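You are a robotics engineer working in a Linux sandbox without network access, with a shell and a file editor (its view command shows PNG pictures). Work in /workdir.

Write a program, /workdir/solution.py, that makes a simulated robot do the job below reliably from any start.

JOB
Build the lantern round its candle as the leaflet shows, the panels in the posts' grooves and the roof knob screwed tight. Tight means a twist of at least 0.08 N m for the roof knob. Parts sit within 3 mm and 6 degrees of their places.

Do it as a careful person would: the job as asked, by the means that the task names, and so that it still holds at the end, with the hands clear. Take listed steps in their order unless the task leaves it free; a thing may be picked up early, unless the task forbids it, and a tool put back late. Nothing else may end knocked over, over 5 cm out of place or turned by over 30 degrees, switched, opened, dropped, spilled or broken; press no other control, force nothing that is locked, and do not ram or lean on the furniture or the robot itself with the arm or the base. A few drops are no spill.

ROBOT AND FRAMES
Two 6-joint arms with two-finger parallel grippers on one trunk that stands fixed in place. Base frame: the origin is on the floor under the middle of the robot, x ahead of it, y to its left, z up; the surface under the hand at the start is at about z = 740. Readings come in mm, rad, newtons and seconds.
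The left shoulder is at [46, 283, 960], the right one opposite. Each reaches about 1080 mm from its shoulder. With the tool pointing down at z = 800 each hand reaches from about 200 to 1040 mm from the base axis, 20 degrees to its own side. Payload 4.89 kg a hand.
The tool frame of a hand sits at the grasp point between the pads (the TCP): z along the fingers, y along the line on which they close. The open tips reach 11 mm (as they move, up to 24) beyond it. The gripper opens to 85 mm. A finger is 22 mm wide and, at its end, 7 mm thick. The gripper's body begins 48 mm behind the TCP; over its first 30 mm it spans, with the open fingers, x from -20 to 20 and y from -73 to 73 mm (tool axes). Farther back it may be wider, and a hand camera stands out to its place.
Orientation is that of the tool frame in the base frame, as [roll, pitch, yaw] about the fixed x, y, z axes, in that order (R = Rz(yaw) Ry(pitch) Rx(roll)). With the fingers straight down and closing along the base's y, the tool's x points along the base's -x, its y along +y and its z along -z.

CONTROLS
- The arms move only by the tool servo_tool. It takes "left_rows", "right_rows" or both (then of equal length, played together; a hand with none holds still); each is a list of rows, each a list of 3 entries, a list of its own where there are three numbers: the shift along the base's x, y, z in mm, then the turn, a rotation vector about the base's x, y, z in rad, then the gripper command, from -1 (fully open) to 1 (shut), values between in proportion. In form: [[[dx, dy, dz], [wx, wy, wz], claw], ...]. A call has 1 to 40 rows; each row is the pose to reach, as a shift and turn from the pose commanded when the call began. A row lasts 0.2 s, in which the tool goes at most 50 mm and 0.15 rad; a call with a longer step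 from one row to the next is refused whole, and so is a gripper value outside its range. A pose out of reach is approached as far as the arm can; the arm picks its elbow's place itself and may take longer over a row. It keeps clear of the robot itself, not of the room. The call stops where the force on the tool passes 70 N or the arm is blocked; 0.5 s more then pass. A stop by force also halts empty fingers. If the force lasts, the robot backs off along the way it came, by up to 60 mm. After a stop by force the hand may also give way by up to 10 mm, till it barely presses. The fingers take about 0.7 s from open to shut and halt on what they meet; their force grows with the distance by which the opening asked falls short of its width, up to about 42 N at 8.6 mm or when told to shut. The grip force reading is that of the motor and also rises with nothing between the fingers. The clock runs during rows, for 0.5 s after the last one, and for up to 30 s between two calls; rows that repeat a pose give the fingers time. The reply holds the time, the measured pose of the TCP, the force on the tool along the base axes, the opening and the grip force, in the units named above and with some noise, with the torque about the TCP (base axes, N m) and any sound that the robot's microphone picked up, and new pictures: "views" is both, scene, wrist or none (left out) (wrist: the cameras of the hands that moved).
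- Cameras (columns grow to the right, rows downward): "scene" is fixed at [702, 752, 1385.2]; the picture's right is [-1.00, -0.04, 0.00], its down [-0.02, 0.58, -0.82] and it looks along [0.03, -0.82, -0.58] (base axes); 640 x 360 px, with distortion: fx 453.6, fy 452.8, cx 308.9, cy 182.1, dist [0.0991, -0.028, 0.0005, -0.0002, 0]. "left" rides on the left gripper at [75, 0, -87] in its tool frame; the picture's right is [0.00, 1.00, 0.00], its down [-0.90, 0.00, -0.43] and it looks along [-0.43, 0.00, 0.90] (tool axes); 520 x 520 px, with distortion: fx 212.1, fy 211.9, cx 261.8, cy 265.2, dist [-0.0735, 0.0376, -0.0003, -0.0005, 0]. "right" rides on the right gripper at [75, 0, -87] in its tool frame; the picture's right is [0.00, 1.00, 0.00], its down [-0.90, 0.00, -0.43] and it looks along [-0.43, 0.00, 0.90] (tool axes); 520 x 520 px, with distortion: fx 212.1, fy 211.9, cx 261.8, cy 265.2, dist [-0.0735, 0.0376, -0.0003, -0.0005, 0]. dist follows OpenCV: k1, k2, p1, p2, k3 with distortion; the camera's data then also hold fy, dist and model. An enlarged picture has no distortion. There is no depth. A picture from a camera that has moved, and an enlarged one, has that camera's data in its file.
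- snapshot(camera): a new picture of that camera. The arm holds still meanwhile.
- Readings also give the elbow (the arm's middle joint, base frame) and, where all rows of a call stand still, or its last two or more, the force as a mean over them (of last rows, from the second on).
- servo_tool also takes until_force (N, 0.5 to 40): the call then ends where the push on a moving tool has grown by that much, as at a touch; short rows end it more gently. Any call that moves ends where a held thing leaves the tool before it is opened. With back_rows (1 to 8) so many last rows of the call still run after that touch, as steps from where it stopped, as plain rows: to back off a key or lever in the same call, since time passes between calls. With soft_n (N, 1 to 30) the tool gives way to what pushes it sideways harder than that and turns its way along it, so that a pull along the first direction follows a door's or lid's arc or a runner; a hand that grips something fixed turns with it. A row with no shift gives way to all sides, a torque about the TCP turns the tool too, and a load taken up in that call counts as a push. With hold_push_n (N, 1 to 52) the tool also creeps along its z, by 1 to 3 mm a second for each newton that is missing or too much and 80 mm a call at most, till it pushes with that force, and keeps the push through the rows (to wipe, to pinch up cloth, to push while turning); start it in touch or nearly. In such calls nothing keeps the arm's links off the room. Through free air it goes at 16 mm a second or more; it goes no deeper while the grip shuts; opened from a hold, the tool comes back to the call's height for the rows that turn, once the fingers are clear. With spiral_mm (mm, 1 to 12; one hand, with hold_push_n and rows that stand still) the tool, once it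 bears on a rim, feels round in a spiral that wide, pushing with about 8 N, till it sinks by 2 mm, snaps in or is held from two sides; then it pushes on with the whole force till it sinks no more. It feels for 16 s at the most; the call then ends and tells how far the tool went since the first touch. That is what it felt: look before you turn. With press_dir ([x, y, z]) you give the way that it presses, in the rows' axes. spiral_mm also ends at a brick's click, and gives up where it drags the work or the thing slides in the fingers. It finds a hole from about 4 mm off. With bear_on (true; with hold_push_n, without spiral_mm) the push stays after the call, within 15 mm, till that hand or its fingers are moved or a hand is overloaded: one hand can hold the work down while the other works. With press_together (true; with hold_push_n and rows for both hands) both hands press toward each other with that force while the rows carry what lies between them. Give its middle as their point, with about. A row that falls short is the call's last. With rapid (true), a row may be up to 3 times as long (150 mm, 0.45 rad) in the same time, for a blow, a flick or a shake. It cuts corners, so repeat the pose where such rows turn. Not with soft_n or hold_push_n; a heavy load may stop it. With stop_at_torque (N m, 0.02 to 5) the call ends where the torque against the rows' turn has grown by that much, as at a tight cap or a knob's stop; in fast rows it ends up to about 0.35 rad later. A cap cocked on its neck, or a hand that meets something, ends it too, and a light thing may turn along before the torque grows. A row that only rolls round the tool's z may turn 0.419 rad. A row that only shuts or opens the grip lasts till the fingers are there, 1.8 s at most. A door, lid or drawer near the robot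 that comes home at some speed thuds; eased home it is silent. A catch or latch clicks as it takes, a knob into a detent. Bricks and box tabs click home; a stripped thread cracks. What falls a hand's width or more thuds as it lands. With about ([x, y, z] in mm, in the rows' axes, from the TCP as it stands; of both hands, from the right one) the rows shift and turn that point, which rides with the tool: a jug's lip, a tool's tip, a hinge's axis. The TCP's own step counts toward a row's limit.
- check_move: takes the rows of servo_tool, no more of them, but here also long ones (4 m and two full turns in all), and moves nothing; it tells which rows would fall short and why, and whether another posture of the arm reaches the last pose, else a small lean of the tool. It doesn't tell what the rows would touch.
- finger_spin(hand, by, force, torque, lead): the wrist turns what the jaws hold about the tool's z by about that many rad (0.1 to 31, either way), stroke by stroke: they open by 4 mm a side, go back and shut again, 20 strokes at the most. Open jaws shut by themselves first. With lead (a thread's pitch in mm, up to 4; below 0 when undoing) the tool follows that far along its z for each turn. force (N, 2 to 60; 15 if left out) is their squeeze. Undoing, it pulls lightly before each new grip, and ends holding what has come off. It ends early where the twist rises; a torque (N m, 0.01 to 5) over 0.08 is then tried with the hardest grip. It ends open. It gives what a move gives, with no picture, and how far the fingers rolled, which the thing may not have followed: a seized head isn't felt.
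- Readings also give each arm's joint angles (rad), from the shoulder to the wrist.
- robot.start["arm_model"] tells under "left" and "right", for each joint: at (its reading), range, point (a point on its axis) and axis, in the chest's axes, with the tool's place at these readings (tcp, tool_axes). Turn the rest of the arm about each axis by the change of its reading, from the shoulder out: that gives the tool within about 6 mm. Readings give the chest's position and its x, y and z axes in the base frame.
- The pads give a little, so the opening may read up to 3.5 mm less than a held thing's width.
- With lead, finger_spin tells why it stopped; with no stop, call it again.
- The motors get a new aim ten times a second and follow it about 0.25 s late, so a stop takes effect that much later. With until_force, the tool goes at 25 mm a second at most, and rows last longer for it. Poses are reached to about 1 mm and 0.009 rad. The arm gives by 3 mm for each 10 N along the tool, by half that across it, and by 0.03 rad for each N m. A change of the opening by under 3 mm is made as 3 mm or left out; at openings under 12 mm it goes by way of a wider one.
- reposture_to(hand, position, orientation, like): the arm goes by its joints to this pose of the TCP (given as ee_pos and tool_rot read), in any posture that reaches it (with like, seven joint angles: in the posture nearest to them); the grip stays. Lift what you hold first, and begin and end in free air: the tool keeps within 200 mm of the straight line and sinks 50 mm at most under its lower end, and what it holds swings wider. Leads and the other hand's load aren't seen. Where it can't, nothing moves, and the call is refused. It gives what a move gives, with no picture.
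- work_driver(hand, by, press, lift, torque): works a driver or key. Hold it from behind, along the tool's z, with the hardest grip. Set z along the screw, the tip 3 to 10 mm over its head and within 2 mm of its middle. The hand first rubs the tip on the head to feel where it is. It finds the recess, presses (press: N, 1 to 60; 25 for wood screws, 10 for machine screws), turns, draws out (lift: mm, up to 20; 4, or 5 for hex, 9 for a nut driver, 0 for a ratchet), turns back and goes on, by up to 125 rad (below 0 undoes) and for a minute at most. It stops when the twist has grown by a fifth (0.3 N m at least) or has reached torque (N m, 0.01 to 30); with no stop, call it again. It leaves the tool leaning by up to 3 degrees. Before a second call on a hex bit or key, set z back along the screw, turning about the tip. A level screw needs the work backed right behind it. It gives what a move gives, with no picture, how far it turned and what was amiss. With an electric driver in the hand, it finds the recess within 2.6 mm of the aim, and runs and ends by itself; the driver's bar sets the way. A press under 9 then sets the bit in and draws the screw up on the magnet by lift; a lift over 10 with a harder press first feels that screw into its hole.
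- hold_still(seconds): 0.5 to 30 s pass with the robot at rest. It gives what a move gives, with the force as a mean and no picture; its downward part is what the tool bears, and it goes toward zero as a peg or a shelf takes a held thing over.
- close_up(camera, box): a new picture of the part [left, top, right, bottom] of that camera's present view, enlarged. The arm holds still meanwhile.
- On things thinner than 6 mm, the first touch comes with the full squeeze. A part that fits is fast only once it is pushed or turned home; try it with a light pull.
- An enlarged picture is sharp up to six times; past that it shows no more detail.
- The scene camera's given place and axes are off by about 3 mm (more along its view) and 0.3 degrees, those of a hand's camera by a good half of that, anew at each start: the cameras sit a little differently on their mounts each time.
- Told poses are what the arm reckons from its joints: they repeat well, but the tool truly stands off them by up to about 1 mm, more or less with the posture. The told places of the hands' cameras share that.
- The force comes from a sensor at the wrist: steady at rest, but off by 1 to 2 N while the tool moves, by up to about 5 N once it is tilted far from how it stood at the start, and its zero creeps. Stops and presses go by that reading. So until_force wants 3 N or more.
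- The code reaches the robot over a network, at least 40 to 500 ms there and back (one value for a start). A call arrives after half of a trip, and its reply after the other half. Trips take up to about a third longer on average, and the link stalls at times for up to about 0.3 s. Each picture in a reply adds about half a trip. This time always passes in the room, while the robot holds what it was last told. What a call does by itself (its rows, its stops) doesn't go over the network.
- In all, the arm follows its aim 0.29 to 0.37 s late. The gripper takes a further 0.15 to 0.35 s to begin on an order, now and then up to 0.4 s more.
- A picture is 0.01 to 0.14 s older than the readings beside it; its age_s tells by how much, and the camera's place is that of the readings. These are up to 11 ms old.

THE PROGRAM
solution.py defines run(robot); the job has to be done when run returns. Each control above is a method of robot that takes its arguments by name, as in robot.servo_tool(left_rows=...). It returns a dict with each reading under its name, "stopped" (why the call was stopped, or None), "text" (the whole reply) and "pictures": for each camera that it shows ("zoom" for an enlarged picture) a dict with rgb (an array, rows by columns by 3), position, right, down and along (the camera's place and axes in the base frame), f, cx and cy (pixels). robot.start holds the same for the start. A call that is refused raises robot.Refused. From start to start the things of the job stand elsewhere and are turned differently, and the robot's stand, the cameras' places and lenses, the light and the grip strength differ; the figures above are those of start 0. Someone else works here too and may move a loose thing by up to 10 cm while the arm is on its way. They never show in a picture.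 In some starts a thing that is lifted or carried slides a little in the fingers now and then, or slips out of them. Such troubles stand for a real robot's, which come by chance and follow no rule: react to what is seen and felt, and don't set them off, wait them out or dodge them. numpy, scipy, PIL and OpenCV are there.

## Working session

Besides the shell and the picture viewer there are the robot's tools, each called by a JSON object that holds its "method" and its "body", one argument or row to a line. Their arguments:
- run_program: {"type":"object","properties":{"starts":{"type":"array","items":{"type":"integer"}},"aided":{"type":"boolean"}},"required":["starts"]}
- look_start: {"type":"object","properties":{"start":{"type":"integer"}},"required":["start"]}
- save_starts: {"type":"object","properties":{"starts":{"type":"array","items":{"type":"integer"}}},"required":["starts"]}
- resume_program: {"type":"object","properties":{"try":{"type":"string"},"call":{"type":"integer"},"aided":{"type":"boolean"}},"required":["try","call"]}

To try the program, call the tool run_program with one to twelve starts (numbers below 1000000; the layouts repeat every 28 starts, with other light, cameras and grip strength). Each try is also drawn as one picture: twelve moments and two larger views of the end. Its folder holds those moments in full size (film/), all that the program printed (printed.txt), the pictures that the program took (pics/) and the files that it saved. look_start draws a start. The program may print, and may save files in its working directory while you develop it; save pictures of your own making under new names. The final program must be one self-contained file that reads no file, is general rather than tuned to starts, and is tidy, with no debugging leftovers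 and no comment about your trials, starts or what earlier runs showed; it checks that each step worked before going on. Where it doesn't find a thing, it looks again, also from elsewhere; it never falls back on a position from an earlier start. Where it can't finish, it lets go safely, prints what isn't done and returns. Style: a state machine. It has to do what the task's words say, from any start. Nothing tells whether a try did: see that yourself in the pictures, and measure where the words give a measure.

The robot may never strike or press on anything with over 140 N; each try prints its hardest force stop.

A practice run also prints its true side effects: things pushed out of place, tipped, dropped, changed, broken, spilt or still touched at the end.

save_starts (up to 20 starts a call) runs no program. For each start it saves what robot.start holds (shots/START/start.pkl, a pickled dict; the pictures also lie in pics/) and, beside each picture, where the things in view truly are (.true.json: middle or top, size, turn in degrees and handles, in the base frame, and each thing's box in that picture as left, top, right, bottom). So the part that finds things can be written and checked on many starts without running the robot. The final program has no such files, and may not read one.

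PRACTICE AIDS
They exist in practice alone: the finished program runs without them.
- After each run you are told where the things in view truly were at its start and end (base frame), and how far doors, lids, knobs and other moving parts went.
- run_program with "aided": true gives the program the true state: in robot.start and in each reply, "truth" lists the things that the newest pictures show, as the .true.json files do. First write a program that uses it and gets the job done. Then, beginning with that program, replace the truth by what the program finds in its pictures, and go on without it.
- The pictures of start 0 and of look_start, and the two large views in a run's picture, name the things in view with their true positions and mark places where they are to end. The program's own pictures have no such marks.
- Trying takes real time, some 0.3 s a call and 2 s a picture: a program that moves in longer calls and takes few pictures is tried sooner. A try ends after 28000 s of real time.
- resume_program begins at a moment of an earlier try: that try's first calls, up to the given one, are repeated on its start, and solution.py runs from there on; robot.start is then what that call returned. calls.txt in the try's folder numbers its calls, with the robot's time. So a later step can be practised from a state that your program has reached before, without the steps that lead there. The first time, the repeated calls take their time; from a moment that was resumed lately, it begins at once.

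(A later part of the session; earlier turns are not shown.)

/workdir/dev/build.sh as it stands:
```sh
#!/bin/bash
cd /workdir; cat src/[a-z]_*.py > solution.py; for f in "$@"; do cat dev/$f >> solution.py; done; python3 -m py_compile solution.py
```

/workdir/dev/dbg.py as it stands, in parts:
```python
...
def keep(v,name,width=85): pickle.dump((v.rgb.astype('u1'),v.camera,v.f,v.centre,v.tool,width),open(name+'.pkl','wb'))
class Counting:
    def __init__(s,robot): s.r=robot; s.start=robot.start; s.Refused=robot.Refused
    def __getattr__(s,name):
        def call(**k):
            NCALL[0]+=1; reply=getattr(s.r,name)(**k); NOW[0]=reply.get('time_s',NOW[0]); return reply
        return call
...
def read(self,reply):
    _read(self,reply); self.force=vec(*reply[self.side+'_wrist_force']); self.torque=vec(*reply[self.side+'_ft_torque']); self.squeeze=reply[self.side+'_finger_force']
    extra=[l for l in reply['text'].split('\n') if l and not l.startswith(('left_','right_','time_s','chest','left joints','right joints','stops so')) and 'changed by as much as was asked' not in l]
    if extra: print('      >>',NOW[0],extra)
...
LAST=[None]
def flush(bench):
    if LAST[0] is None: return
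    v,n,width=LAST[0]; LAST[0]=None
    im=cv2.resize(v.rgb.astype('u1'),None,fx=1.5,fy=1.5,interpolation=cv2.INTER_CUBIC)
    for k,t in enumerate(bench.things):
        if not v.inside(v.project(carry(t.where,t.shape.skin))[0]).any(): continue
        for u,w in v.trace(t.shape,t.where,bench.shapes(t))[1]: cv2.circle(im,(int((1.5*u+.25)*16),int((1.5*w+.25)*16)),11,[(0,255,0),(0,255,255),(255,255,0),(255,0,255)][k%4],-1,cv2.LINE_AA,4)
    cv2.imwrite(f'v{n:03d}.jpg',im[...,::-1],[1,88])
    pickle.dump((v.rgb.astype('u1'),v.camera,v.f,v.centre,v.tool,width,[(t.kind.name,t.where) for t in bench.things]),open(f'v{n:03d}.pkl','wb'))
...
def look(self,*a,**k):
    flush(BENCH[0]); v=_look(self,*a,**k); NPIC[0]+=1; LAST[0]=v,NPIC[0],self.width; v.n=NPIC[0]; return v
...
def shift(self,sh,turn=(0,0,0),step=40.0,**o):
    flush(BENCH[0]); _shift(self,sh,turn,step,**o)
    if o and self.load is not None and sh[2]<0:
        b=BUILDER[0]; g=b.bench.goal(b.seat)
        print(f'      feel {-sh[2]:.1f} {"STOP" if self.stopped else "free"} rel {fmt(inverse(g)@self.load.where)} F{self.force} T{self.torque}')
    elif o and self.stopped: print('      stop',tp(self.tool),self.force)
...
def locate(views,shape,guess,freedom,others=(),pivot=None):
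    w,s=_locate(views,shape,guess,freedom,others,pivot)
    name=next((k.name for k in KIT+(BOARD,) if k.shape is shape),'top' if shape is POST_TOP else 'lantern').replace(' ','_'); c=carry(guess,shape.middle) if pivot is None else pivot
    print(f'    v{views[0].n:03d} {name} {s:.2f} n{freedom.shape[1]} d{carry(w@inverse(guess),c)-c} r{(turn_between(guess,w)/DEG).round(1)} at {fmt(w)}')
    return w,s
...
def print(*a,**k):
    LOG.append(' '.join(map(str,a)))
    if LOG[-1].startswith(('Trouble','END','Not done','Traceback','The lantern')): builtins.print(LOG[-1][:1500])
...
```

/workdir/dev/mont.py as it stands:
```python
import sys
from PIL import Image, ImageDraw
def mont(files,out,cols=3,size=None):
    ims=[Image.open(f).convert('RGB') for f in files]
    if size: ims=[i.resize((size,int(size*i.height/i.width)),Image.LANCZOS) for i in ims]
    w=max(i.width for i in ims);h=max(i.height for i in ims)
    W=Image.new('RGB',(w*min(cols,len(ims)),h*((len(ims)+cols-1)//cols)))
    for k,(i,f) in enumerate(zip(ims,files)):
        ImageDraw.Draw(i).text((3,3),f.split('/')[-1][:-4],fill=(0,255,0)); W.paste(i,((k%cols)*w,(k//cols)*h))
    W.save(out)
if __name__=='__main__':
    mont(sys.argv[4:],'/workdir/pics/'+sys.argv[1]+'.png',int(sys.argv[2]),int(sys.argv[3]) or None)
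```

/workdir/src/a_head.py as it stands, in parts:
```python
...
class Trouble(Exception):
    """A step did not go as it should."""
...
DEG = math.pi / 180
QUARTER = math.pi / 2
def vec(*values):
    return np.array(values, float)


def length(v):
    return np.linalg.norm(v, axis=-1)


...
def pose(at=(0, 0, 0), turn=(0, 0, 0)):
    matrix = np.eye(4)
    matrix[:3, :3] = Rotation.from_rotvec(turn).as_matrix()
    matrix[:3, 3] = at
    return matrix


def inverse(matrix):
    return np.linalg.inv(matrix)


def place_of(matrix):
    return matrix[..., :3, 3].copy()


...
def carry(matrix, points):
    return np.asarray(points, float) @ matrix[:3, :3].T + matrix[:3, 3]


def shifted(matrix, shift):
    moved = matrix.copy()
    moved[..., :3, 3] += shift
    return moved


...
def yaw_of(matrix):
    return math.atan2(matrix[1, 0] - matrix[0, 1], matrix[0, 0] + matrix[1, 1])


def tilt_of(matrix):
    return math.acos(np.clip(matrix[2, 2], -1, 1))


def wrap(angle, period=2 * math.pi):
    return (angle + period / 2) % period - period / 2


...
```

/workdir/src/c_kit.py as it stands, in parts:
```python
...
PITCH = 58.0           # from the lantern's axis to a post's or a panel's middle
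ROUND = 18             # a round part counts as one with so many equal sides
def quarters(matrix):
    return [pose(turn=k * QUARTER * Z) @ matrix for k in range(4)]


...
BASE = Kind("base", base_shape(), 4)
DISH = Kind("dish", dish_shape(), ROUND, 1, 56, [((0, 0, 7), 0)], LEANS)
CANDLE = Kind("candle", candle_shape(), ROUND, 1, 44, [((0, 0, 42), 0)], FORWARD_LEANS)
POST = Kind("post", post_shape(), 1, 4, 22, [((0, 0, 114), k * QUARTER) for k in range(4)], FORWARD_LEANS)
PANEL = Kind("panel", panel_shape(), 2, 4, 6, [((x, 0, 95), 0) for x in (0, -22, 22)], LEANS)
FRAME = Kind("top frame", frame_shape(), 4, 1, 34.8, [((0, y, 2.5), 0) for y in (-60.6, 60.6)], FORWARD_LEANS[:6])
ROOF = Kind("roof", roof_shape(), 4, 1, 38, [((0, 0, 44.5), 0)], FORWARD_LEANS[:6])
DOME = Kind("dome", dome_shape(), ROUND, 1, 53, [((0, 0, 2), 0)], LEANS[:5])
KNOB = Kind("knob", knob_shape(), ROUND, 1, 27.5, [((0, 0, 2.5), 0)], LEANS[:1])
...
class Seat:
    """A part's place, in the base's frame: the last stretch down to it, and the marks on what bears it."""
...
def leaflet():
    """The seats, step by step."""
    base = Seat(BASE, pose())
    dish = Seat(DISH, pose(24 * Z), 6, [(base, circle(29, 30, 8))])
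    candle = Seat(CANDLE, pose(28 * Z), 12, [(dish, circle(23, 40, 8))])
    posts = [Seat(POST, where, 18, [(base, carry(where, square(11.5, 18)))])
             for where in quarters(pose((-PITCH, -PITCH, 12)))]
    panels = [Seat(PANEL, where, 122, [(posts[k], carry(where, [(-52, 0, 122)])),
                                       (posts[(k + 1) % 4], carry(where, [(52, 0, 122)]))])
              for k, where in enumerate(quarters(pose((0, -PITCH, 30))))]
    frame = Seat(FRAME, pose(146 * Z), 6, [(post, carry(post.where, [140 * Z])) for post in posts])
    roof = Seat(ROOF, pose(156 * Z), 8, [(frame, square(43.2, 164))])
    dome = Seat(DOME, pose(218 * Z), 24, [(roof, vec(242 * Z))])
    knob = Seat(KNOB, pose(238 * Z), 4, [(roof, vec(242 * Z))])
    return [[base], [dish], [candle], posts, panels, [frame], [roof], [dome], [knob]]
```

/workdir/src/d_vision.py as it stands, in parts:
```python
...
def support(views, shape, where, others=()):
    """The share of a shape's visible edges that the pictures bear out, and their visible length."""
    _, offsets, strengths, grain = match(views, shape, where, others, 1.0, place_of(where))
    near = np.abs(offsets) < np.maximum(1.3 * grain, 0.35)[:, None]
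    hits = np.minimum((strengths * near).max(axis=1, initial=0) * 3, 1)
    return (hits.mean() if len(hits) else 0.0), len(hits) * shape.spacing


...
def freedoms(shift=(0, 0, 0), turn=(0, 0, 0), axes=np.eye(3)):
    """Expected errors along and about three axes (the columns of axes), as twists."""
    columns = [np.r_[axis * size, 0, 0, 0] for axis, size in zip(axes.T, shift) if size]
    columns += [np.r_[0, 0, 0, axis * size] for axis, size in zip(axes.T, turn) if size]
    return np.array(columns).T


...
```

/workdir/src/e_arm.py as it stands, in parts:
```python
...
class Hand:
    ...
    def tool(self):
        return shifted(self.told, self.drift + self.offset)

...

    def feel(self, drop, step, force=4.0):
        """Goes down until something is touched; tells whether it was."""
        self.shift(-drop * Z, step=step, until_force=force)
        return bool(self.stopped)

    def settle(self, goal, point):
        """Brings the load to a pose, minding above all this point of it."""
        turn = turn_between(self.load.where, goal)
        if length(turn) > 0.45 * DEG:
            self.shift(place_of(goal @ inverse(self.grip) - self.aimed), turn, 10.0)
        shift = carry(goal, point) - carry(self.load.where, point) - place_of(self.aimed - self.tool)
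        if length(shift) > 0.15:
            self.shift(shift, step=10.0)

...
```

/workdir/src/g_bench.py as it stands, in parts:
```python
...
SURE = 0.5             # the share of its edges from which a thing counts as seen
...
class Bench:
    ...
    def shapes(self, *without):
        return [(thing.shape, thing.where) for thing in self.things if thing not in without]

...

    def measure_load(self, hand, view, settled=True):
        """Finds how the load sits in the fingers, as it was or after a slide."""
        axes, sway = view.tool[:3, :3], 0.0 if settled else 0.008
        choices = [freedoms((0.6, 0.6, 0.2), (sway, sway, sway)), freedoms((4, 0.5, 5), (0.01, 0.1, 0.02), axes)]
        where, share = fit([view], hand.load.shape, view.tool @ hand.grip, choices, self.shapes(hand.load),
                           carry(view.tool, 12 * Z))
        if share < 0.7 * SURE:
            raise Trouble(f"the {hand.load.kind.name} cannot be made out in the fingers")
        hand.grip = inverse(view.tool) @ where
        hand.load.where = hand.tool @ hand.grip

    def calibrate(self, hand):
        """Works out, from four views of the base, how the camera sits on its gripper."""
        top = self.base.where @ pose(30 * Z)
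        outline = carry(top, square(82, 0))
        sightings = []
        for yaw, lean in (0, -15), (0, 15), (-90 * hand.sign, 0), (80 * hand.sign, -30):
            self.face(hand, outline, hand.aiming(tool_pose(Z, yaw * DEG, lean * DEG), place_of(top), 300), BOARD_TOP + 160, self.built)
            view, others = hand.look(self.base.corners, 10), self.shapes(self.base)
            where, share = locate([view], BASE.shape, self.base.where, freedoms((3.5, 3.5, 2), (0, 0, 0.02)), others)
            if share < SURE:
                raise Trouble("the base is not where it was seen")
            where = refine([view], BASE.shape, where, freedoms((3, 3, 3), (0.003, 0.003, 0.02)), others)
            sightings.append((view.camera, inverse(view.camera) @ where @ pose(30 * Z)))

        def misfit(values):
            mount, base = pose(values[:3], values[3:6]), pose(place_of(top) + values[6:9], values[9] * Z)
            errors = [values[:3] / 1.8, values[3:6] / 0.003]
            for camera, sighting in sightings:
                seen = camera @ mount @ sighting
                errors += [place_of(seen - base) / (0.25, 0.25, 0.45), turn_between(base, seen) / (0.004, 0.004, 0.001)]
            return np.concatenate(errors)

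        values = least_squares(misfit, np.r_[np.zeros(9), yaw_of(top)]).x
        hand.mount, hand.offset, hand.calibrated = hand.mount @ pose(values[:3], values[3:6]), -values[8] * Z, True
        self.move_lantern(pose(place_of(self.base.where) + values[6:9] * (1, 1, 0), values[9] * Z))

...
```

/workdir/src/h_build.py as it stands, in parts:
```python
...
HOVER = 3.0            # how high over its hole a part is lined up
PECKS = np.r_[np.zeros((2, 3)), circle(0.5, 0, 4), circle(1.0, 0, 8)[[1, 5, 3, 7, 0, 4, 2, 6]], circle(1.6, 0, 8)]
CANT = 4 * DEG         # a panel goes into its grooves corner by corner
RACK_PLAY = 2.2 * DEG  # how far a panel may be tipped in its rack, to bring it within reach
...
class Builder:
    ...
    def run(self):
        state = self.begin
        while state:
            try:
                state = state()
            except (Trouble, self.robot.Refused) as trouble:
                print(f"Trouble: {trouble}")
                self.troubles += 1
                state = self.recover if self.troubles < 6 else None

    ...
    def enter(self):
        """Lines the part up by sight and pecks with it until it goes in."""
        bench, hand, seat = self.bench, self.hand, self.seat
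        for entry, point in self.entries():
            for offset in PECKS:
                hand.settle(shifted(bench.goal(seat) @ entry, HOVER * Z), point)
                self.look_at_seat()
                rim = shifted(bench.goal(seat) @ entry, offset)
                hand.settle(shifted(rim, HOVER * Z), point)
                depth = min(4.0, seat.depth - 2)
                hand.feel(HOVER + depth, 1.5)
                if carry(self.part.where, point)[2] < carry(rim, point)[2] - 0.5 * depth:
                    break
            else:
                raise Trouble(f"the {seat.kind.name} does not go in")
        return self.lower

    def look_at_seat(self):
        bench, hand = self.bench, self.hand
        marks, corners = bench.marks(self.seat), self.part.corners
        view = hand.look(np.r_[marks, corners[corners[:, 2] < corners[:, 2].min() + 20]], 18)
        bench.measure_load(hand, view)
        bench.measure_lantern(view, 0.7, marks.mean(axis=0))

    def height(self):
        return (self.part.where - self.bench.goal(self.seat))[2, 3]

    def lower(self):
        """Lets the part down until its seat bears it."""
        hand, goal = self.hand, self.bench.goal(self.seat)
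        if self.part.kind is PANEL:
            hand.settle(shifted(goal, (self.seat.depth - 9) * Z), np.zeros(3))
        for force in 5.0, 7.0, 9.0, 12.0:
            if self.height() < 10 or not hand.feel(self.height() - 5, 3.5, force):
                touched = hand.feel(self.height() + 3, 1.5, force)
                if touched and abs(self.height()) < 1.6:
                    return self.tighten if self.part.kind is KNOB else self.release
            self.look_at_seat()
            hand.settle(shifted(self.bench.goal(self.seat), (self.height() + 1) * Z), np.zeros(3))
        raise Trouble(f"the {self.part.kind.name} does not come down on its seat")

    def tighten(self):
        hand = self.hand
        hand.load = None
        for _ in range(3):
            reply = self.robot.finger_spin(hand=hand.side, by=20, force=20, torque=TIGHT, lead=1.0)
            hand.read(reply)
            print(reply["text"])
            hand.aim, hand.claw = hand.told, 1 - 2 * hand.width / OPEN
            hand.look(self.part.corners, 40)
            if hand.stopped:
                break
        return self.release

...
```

View /workdir/runs/016_start33/film.png

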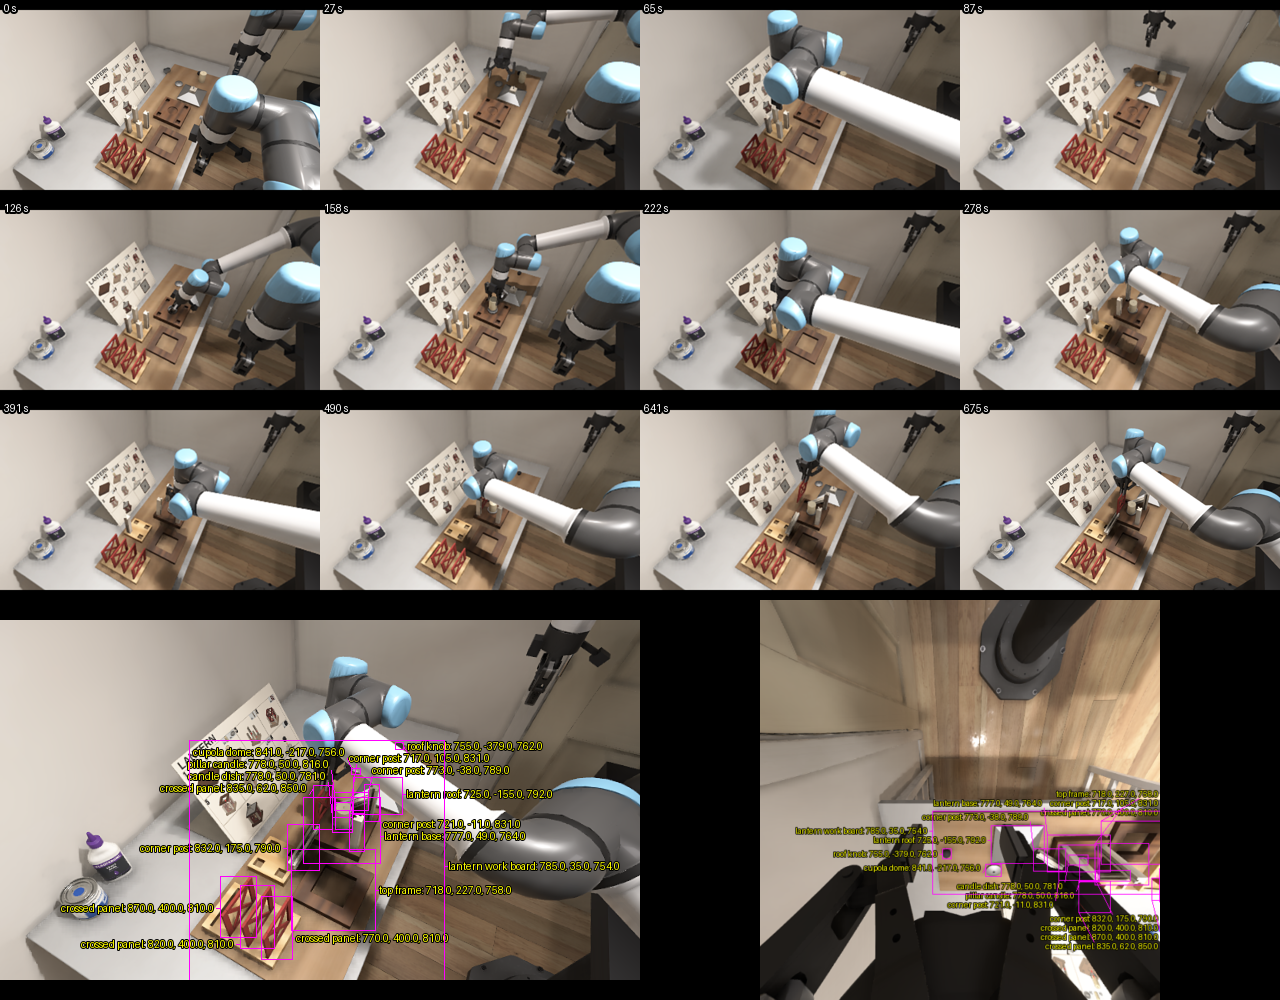

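```bash
cd /workdir; f=runs/016_start33/log.txt; awk '/^\[200 /,/^\[223 /' $f | cut -c1-130; awk '/^\[282 /,/^\[331 /' $f | cut -c1-130; awk '/^\[340 /,0' $f | grep -v "^    v" | cut -c1-150 | head -40
```

```text
[200 t312 r403] bring
    v086 post 0.96 n6 d[ 0.08  0.3  -0.05] r[ 0.1  0.2 -0.1] at [716.45  95.38 793.88] y-90.1 t[-0.  -0.2]
    v086 lantern 0.68 n3 d[ 0.16 -0.33  0.  ] r[0.  0.  0.1] at [774.6   36.32 749.  ] y0.1 t[0. 0.]
[203 t316 r409] enter
    v087 post 0.98 n3 d[ 0.08 -0.2   0.07] r[0. 0. 0.] at [717.16  94.38 781.84] y-90.1 t[ 0.  -0.2]
    v087 lantern 0.82 n3 d[0.07 0.06 0.  ] r[0. 0. 0.] at [774.68  36.4  749.  ] y0.1 t[0. 0.]
      feel 7.0 free rel [ 0.32  0.3  16.3 ] y-0.2 t[0.  0.2] F[-1.4 -1.   3. ] T[0.11 0.01 0.04]
    v088 post 0.99 n3 d[0.03 0.01 0.07] r[0. 0. 0.] at [716.95  94.46 779.73] y-90.1 t[ 0.  -0.2]
    v088 lantern 0.85 n3 d[-0.05 -0.07  0.  ] r[ 0.   0.  -0.2] at [774.43  36.12 749.  ] y-0.1 t[0. 0.]
      feel 7.0 STOP rel [ 0.29 -0.   16.4 ] y-0.0 t[0.  0.2] F[-0.7 -0.9  0. ] T[ 0.06 -0.06  0.02]
    v089 post 0.99 n3 d[-0.    0.03  0.06] r[0. 0. 0.] at [717.32  94.37 781.45] y-90.1 t[ 0.  -0.2]
    v089 lantern 0.84 n3 d[ 0.4  -0.03  0.  ] r[ 0.   0.  -0.1] at [774.67  35.95 749.  ] y-0.2 t[0. 0.]
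      feel 7.0 STOP rel [ 0.1   0.17 16.61] y0.1 t[0.  0.2] F[-0.8 -0.9  0.2] T[ 0.07 -0.02  0.02]
    v090 post 0.99 n3 d[0.01 0.01 0.06] r[0. 0. 0.] at [717.61  94.68 781.91] y-90.1 t[ 0.  -0.2]
    v090 lantern 0.84 n3 d[ 0.03 -0.14  0.  ] r[ 0.  0. -0.] at [774.67  35.78 749.  ] y-0.3 t[0. 0.]
      feel 7.0 STOP rel [-0.17 -0.17 16.39] y0.2 t[0.  0.2] F[-1.  -0.9 -0.2] T[ 0.05 -0.1   0.03]
    v091 post 1.00 n3 d[0.01 0.02 0.05] r[0. 0. 0.] at [717.22  94.69 782.17] y-90.1 t[ 0.  -0.2]
    v091 lantern 0.81 n3 d[-0.27 -0.01  0.  ] r[0.  0.  0.1] at [774.54  35.9  749.  ] y-0.1 t[0. 0.]
      feel 7.0 free rel [-0.06 -0.17 14.31] y0.1 t[0.  0.1] F[-0.7 -0.9 -0.6] T[ 0.05 -0.1   0.04]
[223 t341 r451] lower
[282 t434 r584] choose
==================== panel left [920.  400.  873.8] yaw 90 lean 10 -> [832.5  38.6 899.8] yaw -90 lean 10
[282 t434 r585] view_seat
    v110 lantern 0.81 n3 d[0.33 0.64 0.  ] r[0.  0.  0.2] at [775.15  36.85 749.  ] y0.1 t[0. 0.]
    v110 post 0.88 n3 d[ 0.11 -0.16  0.  ] r[ 0.   0.  -0.5] at [832.94 -21.3  761.  ] y89.0 t[0. 0.]
    v110 post 0.99 n3 d[-0.16 -0.68  0.  ] r[ 0.   0.  -0.7] at [832.73  94.65 761.  ] y179.0 t[0. 0.]
[285 t440 r592] sight
    v111 panel 0.94 n3 d[-0.9  -1.15  0.  ] r[0.  0.  0.2] at [919.11 400.93 753.  ] y-90.0 t[-0. -0.]
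[289 t448 r603] pick
    v113 panel 0.88 n3 d[-0.07  0.33 -0.  ] r[-0.  0.  0.] at [919.04 401.26 753.  ] y-90.0 t[ 0. -0.]
    v114 panel 0.93 n6 d[ 0.82 -0.09 -0.07] r[-0.   0.2 -0.7] at [919.82 401.29 780.96] y-90.7 t[ 0.1 -0.1]
[297 t460 r616] bring
    v115 panel 0.95 n6 d[ 0.5   0.45 -0.11] r[-0.6 -0.   0.7] at [833.69  35.59 915.3 ] y91.1 t[-0.2  0.6]
    v115 lantern 0.84 n3 d[-0.56  0.02  0.  ] r[ 0.  0. -0.] at [774.59  36.9  749.  ] y0.1 t[0. 0.]
[300 t468 r627] enter
    v116 panel 0.91 n3 d[ 0.01 -0.39 -0.04] r[0. 0. 0.] at [832.67  38.55 907.23] y90.2 t[-0.3 -4.2]
    v116 lantern 0.77 n3 d[ 0.23 -0.12  0.  ] r[ 0.   0.  -0.2] at [774.82  36.95 749.  ] y-0.1 t[0. 0.]
      feel 7.0 free rel [  1.87  -0.18 121.93] y0.1 t[-4.1  0.2] F[-0.5 -0.5 -0.3] T[ 0.04 -0.07  0.01]
    v117 panel 0.91 n3 d[ 0.03 -0.26 -0.05] r[0. 0. 0.] at [832.69  34.57 899.98] y90.2 t[-0.3 -4.2]
    v117 lantern 0.78 n3 d[-0.12  0.19  0.  ] r[0.  0.  0.1] at [774.69  37.07 749.  ] y-0.0 t[0. 0.]
      feel 7.0 free rel [ -1.88  -0.7  114.42] y0.1 t[-4.1  0.2] F[-0.3 -0.5 -0.5] T[ 0.07 -0.03  0.01]
[309 t481 r650] lower
      feel 107.7 free rel [-1.17 -0.22  5.86] y-0.1 t[0.5 0. ] F[ 0.1 -3.2 -0.7] T[-0.08 -0.09 -0.03]
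      feel 8.9 STOP rel [-1.12 -0.08  2.95] y0.0 t[ 0.3 -0.1] F[-0.5 -1.8  0.1] T[-0.05 -0.14  0.03]
    v118 panel 0.93 n3 d[-0.01  0.    0.03] r[0. 0. 0.] at [832.81  35.75 782.01] y90.1 t[-0.1  0.3]
    v118 lantern 0.77 n3 d[-0.1 -0.3  0. ] r[ 0.  0. -0.] at [774.59  36.8  749.  ] y-0.1 t[0. 0.]
      feel 6.8 STOP rel [-0.66 -0.31  2.89] y0.1 t[ 0.3 -0.1] F[ 0.  -1.9 -0.7] T[-0.09 -0.11  0.02]
    v119 panel 0.90 n3 d[-0.05  0.04  0.02] r[0. 0. 0.] at [832.96  36.   782.02] y90.1 t[-0.1  0.3]
    v119 lantern 0.77 n3 d[0.02 0.03 0.  ] r[ 0.  0. -0.] at [774.61  36.87 749.  ] y-0.1 t[0. 0.]
      feel 6.9 STOP rel [-0.47 -0.24  2.87] y0.0 t[0.3 0. ] F[ 0.2 -1.1 -0.3] T[ 0.01 -0.04  0.  ]
    v120 panel 0.90 n3 d[0.05 0.04 0.01] r[0. 0. 0.] at [832.93  36.07 781.97] y90.1 t[-0.1  0.3]
    v120 lantern 0.77 n3 d[-0.04 -0.1   0.  ] r[ 0.  0. -0.] at [774.57  36.78 749.  ] y-0.1 t[0. 0.]
      feel 7.1 free rel [-0.39 -0.43  2.93] y0.0 t[0.3 0.1] F[-0.7 -3.6  9.7] T[ 0.1  -0.06  0.05]
    v121 panel 0.91 n3 d[-0.03  0.04 -0.  ] r[0. 0. 0.] at [832.83  36.33 781.91] y90.1 t[-0.3  0.3]
    v121 lantern 0.77 n3 d[-0.11  0.26  0.  ] r[0.  0.  0.1] at [774.46  36.98 749.  ] y-0.0 t[0. 0.]
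Trouble: the panel does not come down on its seat
[324 t506 r714] recover
[325 t512 r726] survey
    v123 base 0.96 n3 d[ 0.21 -0.03  0.  ] r[0. 0. 0.] at [774.67  36.95 749.  ] y-0.0 t[0. 0.]
[329 t516 r734] bring
    v124 panel 0.95 n6 d[ 0.01 -0.53  0.04] r[-0.7 -0.1  0. ] at [832.43  34.39 916.1 ] y90.1 t[-0.2  0.7]
    v124 lantern 0.77 n3 d[-0.04  0.28  0.  ] r[0.  0.  0.2] at [774.63  37.08 749.  ] y0.1 t[0. 0.]
[331 t521 r741] enter
[340 t534 r760] lower
      feel 108.5 free rel [-1.31 -0.37  4.83] y-0.1 t[0.6 0. ] F[-0.3 -3.5 -0.1] T[-0.26 -0.05  0.01]
      feel 7.8 STOP rel [-1.33 -0.77  2.73] y-0.1 t[0.6 0. ] F[-0.1 -1.8  0.4] T[-0.08 -0.11  0.01]
      feel 6.6 STOP rel [ 0.39 -0.31  3.63] y-0.0 t[-0.3  0. ] F[ 0.  -1.2  1.1] T[-0.12 -0.04  0.02]
      feel 7.5 STOP rel [-0.12 -0.63  2.84] y0.2 t[0.2 0.1] F[ 0.3 -1.8 -0.1] T[ 0.1  -0.03 -0.03]
      feel 6.9 free rel [ 0.09 -1.46  2.69] y0.2 t[0.2 0.3] F[-1.2 -0.4 10.3] T[ 0.12  0.08 -0.02]
Trouble: the panel does not come down on its seat
[357 t562 r817] recover
[358 t568 r824] survey
[362 t572 r831] bring
[364 t577 r836] enter
      feel 7.0 free rel [  2.2    0.15 121.7 ] y-0.0 t[-3.9  0.1] F[ 0.2 -1.  -0.8] T[ 0.13  0.04 -0.01]
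      feel 7.0 free rel [ -2.21  -0.22 114.33] y-0.1 t[-3.9  0.1] F[ 0.  -1.1 -0.9] T[0.12 0.03 0.01]
[374 t591 r853] lower
      feel 108.0 free rel [-0.2  -0.14  4.58] y-0.1 t[-0.1 -0. ] F[-0.3 -0.9 -0.8] T[ 0.12 -0.05  0.01]
      feel 7.6 STOP rel [0.31 0.16 2.86] y-0.1 t[-0.4 -0. ] F[-0.2 -1.2  0.6] T[ 0.24 -0.06  0.02]
      feel 12.3 STOP rel [-0.92  0.14  7.81] y0.4 t[1.1 0. ] F[-0.2 -1.9 -0.3] T[-0.13 -0.04  0.1 ]
      feel 11.6 STOP rel [ 0.75 -0.9   8.43] y0.1 t[-0.2  0.2] F[-0.4 -0.8 -0.4] T[ 0.04 -0.07  0.04]
      feel 10.6 STOP rel [ 1.46 -0.1  14.43] y-0.5 t[-0.8  0. ] F[0.  0.  0.5] T[-0.08  0.02  0.07]
Trouble: the panel does not come down on its seat
[393 t622 r910] recover
[394 t627 r919] survey
[398 t633 r925] bring
[400 t637 r929] enter
      >> 639.3 ['left hand out of reach, approached as far as the arm can: row 2 (row 2: joint 3 at its end (1 is at the shoulder); short by 3.0 mm an
      >> 642.6 ['left hand out of reach, approached as far as the arm can: row 2 (row 2: joint 3 at its end (1 is at the shoulder); short by 6.0 mm an
      feel 7.0 free rel [  2.67   0.55 118.09] y0.3 t[-0.3  3.7] F[ 0.2  0.1 -0.2] T[-0.03  0.05  0.01]
      >> 646.7 ['left hand out of reach, approached as far as the arm can: row 1 (row 1: joint 3 at its end (1 is at the shoulder); short by 6.0 mm an
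      >> 647.7 ['left hand out of reach, approached as far as the arm can: row 1 (row 1: joint 3 at its end (1 is at the shoulder); short by 5.0 mm an
      >> 649.5 ['left hand out of reach, approached as far as the arm can: row 1 (row 1: joint 3 at its end (1 is at the shoulder); short by 7.0 mm an
      feel 7.0 free rel [ -1.72  -0.   116.71] y-0.2 t[-0.5  3.6] F[ 0.1 -0.3 -0.4] T[0.04 0.03 0.  ]
[412 t653 r944] lower
      >> 653.8 ['left hand out of reach, approached as far as the arm can: row 1 (row 1: joint 3 at its end (1 is at the shoulder); short by 9.0 mm an
      feel 107.8 STOP rel [ 0.69  0.5  21.13] y-0.2 t[-0.8  3.7] F[0.5 0.  0.7] T[0.09 0.01 0.01]
      feel 16.8 STOP rel [-0.2  -0.48 21.52] y0.2 t[ 0.2 -0.1] F[0.2 0.7 0.4] T[ 0.06 -0.03 -0.03]
      feel 17.4 STOP rel [-0.53 -0.4  20.78] y0.1 t[0.2 0.1] F[0.3 0.2 1.3] T[ 0.07 -0.03 -0.03]
      feel 16.3 STOP rel [-0.64  0.07 20.84] y-0.0 t[0.2 0.1] F[ 0.2 -0.1  2.3] T[ 0.03 -0.02 -0.02]
Trouble: the panel does not come down on its seat
END 427 calls 148 pics t674 r977 built 7
```

```bash
cd /workdir; f=runs/016_start33/log.txt; awk '/^\[374 /,/^\[412 /' $f | cut -c1-130; cd runs/016_start29; python3 ../../dev/mont.py m1 3 520 v047.jpg v049.jpg v050.jpg ../016_start33/v116.jpg ../016_start33/v118.jpg ../016_start33/v088.jpg
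```

```text
[374 t591 r853] lower
      feel 108.0 free rel [-0.2  -0.14  4.58] y-0.1 t[-0.1 -0. ] F[-0.3 -0.9 -0.8] T[ 0.12 -0.05  0.01]
      feel 7.6 STOP rel [0.31 0.16 2.86] y-0.1 t[-0.4 -0. ] F[-0.2 -1.2  0.6] T[ 0.24 -0.06  0.02]
    v136 panel 0.89 n3 d[-0.06  0.06 -0.05] r[0. 0. 0.] at [832.79  38.29 781.59] y90.4 t[-0.1 -0.3]
    v136 panel 0.96 n6 d[0.23 0.73 3.5 ] r[-11.6   1.2   0.3] at [830.79  15.65 787.71] y90.7 t[ 1.  11.2]
    v136 lantern 0.71 n3 d[-0.13  0.21  0.  ] r[0. 0. 0.] at [774.62  37.96 749.  ] y0.4 t[0. 0.]
      feel 12.3 STOP rel [-0.92  0.14  7.81] y0.4 t[1.1 0. ] F[-0.2 -1.9 -0.3] T[-0.13 -0.04  0.1 ]
    v137 panel 0.95 n3 d[-0.01 -0.   -0.01] r[0. 0. 0.] at [832.48  37.77 787.16] y90.9 t[-0.1  1. ]
    v137 lantern 0.46 n3 d[0.72 0.54 0.  ] r[0.  0.  0.5] at [775.34  38.02 749.  ] y0.8 t[0. 0.]
      feel 11.6 STOP rel [ 0.75 -0.9   8.43] y0.1 t[-0.2  0.2] F[-0.4 -0.8 -0.4] T[ 0.04 -0.07  0.04]
    v138 panel 0.83 n3 d[-0.04 -0.07  0.08] r[0. 0. 0.] at [833.98  39.15 787.47] y91.1 t[-0.3 -0.2]
    v138 panel 0.90 n6 d[-0.76  0.14  5.94] r[-4.8 -0.4 -1. ] at [833.92  29.94 793.83] y90.1 t[-0.7  4.6]
    v138 lantern 0.47 n3 d[0.63 1.41 0.  ] r[0.  0.  0.2] at [775.98  39.27 749.  ] y1.0 t[0. 0.]
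      feel 10.6 STOP rel [ 1.46 -0.1  14.43] y-0.5 t[-0.8  0. ] F[0.  0.  0.5] T[-0.08  0.02  0.07]
    v139 panel 0.79 n3 d[ 0.2  -0.77 -0.  ] r[0. 0. 0.] at [834.53  40.64 793.23] y90.7 t[-0.1 -0.9]
    v139 panel 0.95 n6 d[ 0.48 -0.22 -3.42] r[-10.5  -0.1   0.5] at [835.01  21.88 791.62] y91.1 t[-0.2  9.5]
    v139 lantern 0.48 n3 d[ 1.   -0.11  0.  ] r[ 0.   0.  -0.7] at [776.97  39.87 749.  ] y0.3 t[0. 0.]
Trouble: the panel does not come down on its seat
[393 t622 r910] recover
[394 t627 r919] survey
    v141 base 0.67 n3 d[0.39 5.33 0.  ] r[0.  0.  1.7] at [777.36  45.2  749.  ] y2.0 t[0. 0.]
[398 t633 r925] bring
    v142 panel 0.94 n6 d[ 0.12  0.03 -0.05] r[-0.2 -0.1  0.2] at [850.62  39.82 917.01] y92.5 t[-7.4  3.4]
    v142 lantern 0.84 n3 d[-0.64  5.8   0.  ] r[ 0.   0.  -0.1] at [776.72  51.09 749.  ] y1.9 t[0. 0.]
[400 t637 r929] enter
      >> 639.3 ['left hand out of reach, approached as far as the arm can: row 2 (row 2: joint 3 at its end (1 is at the shoulder)
    v143 panel 0.95 n3 d[ 0.28  0.04 -0.03] r[0. 0. 0.] at [834.32  55.06 902.35] y92.1 t[-5.7  1.8]
    v143 lantern 0.58 n3 d[-0.3  -0.96  0.  ] r[0. 0. 0.] at [776.41  50.08 749.  ] y2.0 t[0. 0.]
      >> 642.6 ['left hand out of reach, approached as far as the arm can: row 2 (row 2: joint 3 at its end (1 is at the shoulder)
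      feel 7.0 free rel [  2.67   0.55 118.09] y0.3 t[-0.3  3.7] F[ 0.2  0.1 -0.2] T[-0.03  0.05  0.01]
      >> 646.7 ['left hand out of reach, approached as far as the arm can: row 1 (row 1: joint 3 at its end (1 is at the shoulder)
      >> 647.7 ['left hand out of reach, approached as far as the arm can: row 1 (row 1: joint 3 at its end (1 is at the shoulder)
    v144 panel 0.91 n3 d[-0.03 -0.14 -0.05] r[0. 0. 0.] at [833.12  52.38 899.69] y91.9 t[-3.6 -0.8]
    v144 lantern 0.60 n3 d[0.37 0.62 0.  ] r[ 0.   0.  -0.1] at [776.79  50.8  749.  ] y1.9 t[0. 0.]
      >> 649.5 ['left hand out of reach, approached as far as the arm can: row 1 (row 1: joint 3 at its end (1 is at the shoulder)
      feel 7.0 free rel [ -1.72  -0.   116.71] y-0.2 t[-0.5  3.6] F[ 0.1 -0.3 -0.4] T[0.04 0.03 0.  ]
[412 t653 r944] lower
```

View /workdir/pics/m1.png

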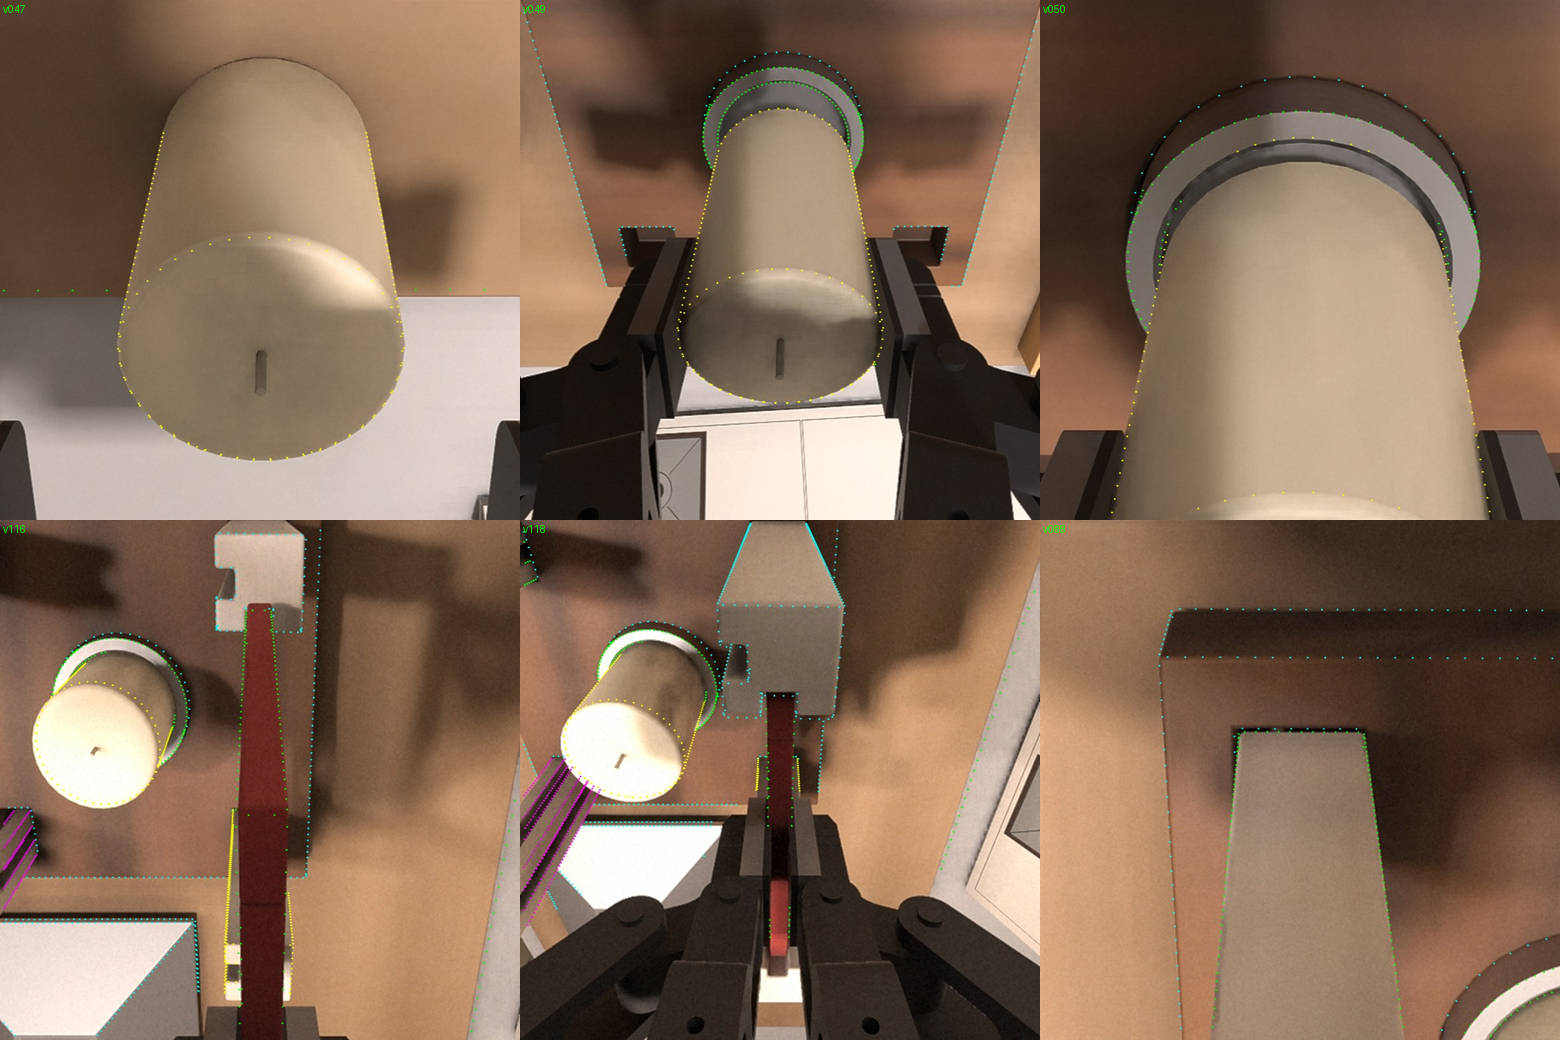

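```bash
cd /workdir; cat > dev/ed.py <<'E'
def sub(f,a,b):
    f='/workdir/'+f; s=open(f).read(); assert s.count(a)==1,(f,s.count(a),a); open(f,'w').write(s.replace(a,b))
def cut(f,start,end,new):
    f='/workdir/'+f; s=open(f).read(); assert s.count(start)==1,(f,s.count(start),start); i=s.index(start); j=s.index(end,i+1) if end else len(s); open(f,'w').write(s[:i]+new+s[j:])
E
python3 -c "
import json; print(json.load(open('shots/0/pics/000_left.true.json'))['things'][2])"
cd dev; python3 - <<'E'
from ed import *
sub('src/c_kit.py','candle = Seat(CANDLE, pose(28 * Z), 12,','candle = Seat(CANDLE, pose(29 * Z), 11,')
cut('src/c_kit.py','    panels = [Seat(PANEL','    frame = Seat','''    panels = [Seat(PANEL, where, 119, [(posts[k], carry(where, [(-52, 0, 119)])),
                                       (posts[(k + 1) % 4], carry(where, [(52, 0, 119)]))])
              for k, where in enumerate(quarters(pose((0, -PITCH, 33))))]
''')
cut('src/g_bench.py','    def measure_load','    def calibrate','''    def measure_load(self, hand, view, settled=True):
        """Finds how the load sits in the fingers; where it seems to have slid, a picture of all of it decides."""
        load, others, sway = hand.load, self.shapes(hand.load), 0.0 if settled else 0.008
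        pivot, guess = carry(view.tool, 12 * Z), view.tool @ hand.grip
        where, share = locate([view], load.shape, guess, freedoms((0.6, 0.6, 0.2), (sway, sway, sway)), others, pivot)
        if share < 0.8:
            view = hand.look(load.corners, 15)
            slid, better = locate([view], load.shape, guess, freedoms((4, 0.5, 5), (0.01, 0.1, 0.02), view.tool[:3, :3]), others, pivot)
            if better > support([view], load.shape, where, others)[0] + 0.12:
                where, share = slid, better
        if share < 0.7 * SURE:
            raise Trouble(f"the {load.kind.name} cannot be made out in the fingers")
        hand.grip = inverse(view.tool) @ where
        load.where = hand.tool @ hand.grip

''')
cut('src/e_arm.py','    def feel(','    def settle','''    def feel(self, drop, step, force=4.0):
        """Goes down until something is touched; tells whether it was."""
        self.shift(-drop * Z, step=step, until_force=force)
        return bool(self.stopped)

''')
sub('src/h_build.py','''                depth = min(4.0, seat.depth - 2)
                hand.feel(HOVER + depth, 1.5)
                if carry(self.part.where, point)[2] < carry(rim, point)[2] - 0.5 * depth:
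''','''                hand.feel(HOVER + 6.5, 1.5)
                if carry(self.part.where, point)[2] < carry(rim, point)[2] - min(3.2, seat.depth - 1.8):
''')
cut('src/h_build.py','    def lower(','    def tighten','''    def lower(self):
        """Lets the part down until its seat bears it."""
        hand, goal = self.hand, self.bench.goal(self.seat)
        if self.part.kind is PANEL:
            hand.settle(shifted(goal, (self.seat.depth - 11) * Z), np.zeros(3))
        for force in 5.0, 7.0, 9.0, 12.0:
            if self.height() < 10 or not hand.feel(self.height() - 6, 3.5, force):
                touched = hand.feel(self.height() + 3 + 0.7 * force, 1.5, force)
                if touched and self.height() < (3.5 if self.part.kind in (FRAME, ROOF, DOME, KNOB) else 1.8):
                    return self.tighten if self.part.kind is KNOB else self.release
            self.look_at_seat()
            hand.shift(np.clip(place_of(self.bench.goal(self.seat) - self.part.where), -1, 1) * (1, 1, 0) + Z)
        raise Trouble(f"the {self.part.kind.name} does not come down on its seat")

''')
sub('src/h_build.py','CANT = 4 * DEG ','CANT = 4.5 * DEG')
sub('src/h_build.py','self.troubles < 6','self.troubles < 4')
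sub('dev/dbg.py','''NOW[0]=reply.get('time_s',NOW[0]); return reply''','''NOW[0]=reply.get('time_s',NOW[0]); TRUTH[0]=reply.get('truth') or TRUTH[0]; return reply''')
sub('dev/dbg.py','''class Counting:''','''TRUTH=[None]
NAMES={'lantern base':BASE,'top frame':FRAME,'lantern roof':ROOF,'candle dish':DISH,'pillar candle':CANDLE,'cupola dome':DOME,'roof knob':KNOB,'corner post':POST,'crossed panel':PANEL}
SEEN={}
def true_report(bench):
    T=TRUTH[0]; TRUTH[0]=None
    if not T: return
    T=T['things'] if isinstance(T,dict) else T
    for t in T:
        k=NAMES.get(t['name']); mine=[m for m in bench.things if m.kind is k]
        if not mine: continue
        m=min(mine,key=lambda m:length(carry(m.where,m.shape.middle)-t['centre'])); d=vec(*t['centre'])-carry(m.where,m.shape.middle)
        dy=0 if k.sides==ROUND else wrap(t['yaw']*DEG-yaw_of(m.where),QUARTER)/DEG
        if any(h.load is m for h in bench.hands) or length(d)>1.6 or abs(dy)>1.6 or abs(t['tilt']-tilt_of(m.where)/DEG)>1.5:
            key=(id(m),tuple(t['centre']),t['tilt'],tuple(d.round()))
            if key not in SEEN: print(f"        TRUE {k.name} {t['centre']} yaw {t['yaw']} tilt {t['tilt']} | off {d.round(1)} {dy:.1f} mine tilt {tilt_of(m.where)/DEG:.1f}")
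            SEEN[key]=1
class Counting:''')
sub('dev/dbg.py','''    v,n,width=LAST[0]; LAST[0]=None
''','''    v,n,width=LAST[0]; LAST[0]=None; true_report(bench)
''')
E
./build.sh dbg.py
```

```text
{'name': 'corner post', 'centre': [852.0, 163.0, 823.0], 'size': [22.0, 22.0, 140.0], 'yaw': -90.0, 'tilt': 0, 'foot_top_z': [753.0, 893.0], 'box': [218, 297, 240, 353]}
```

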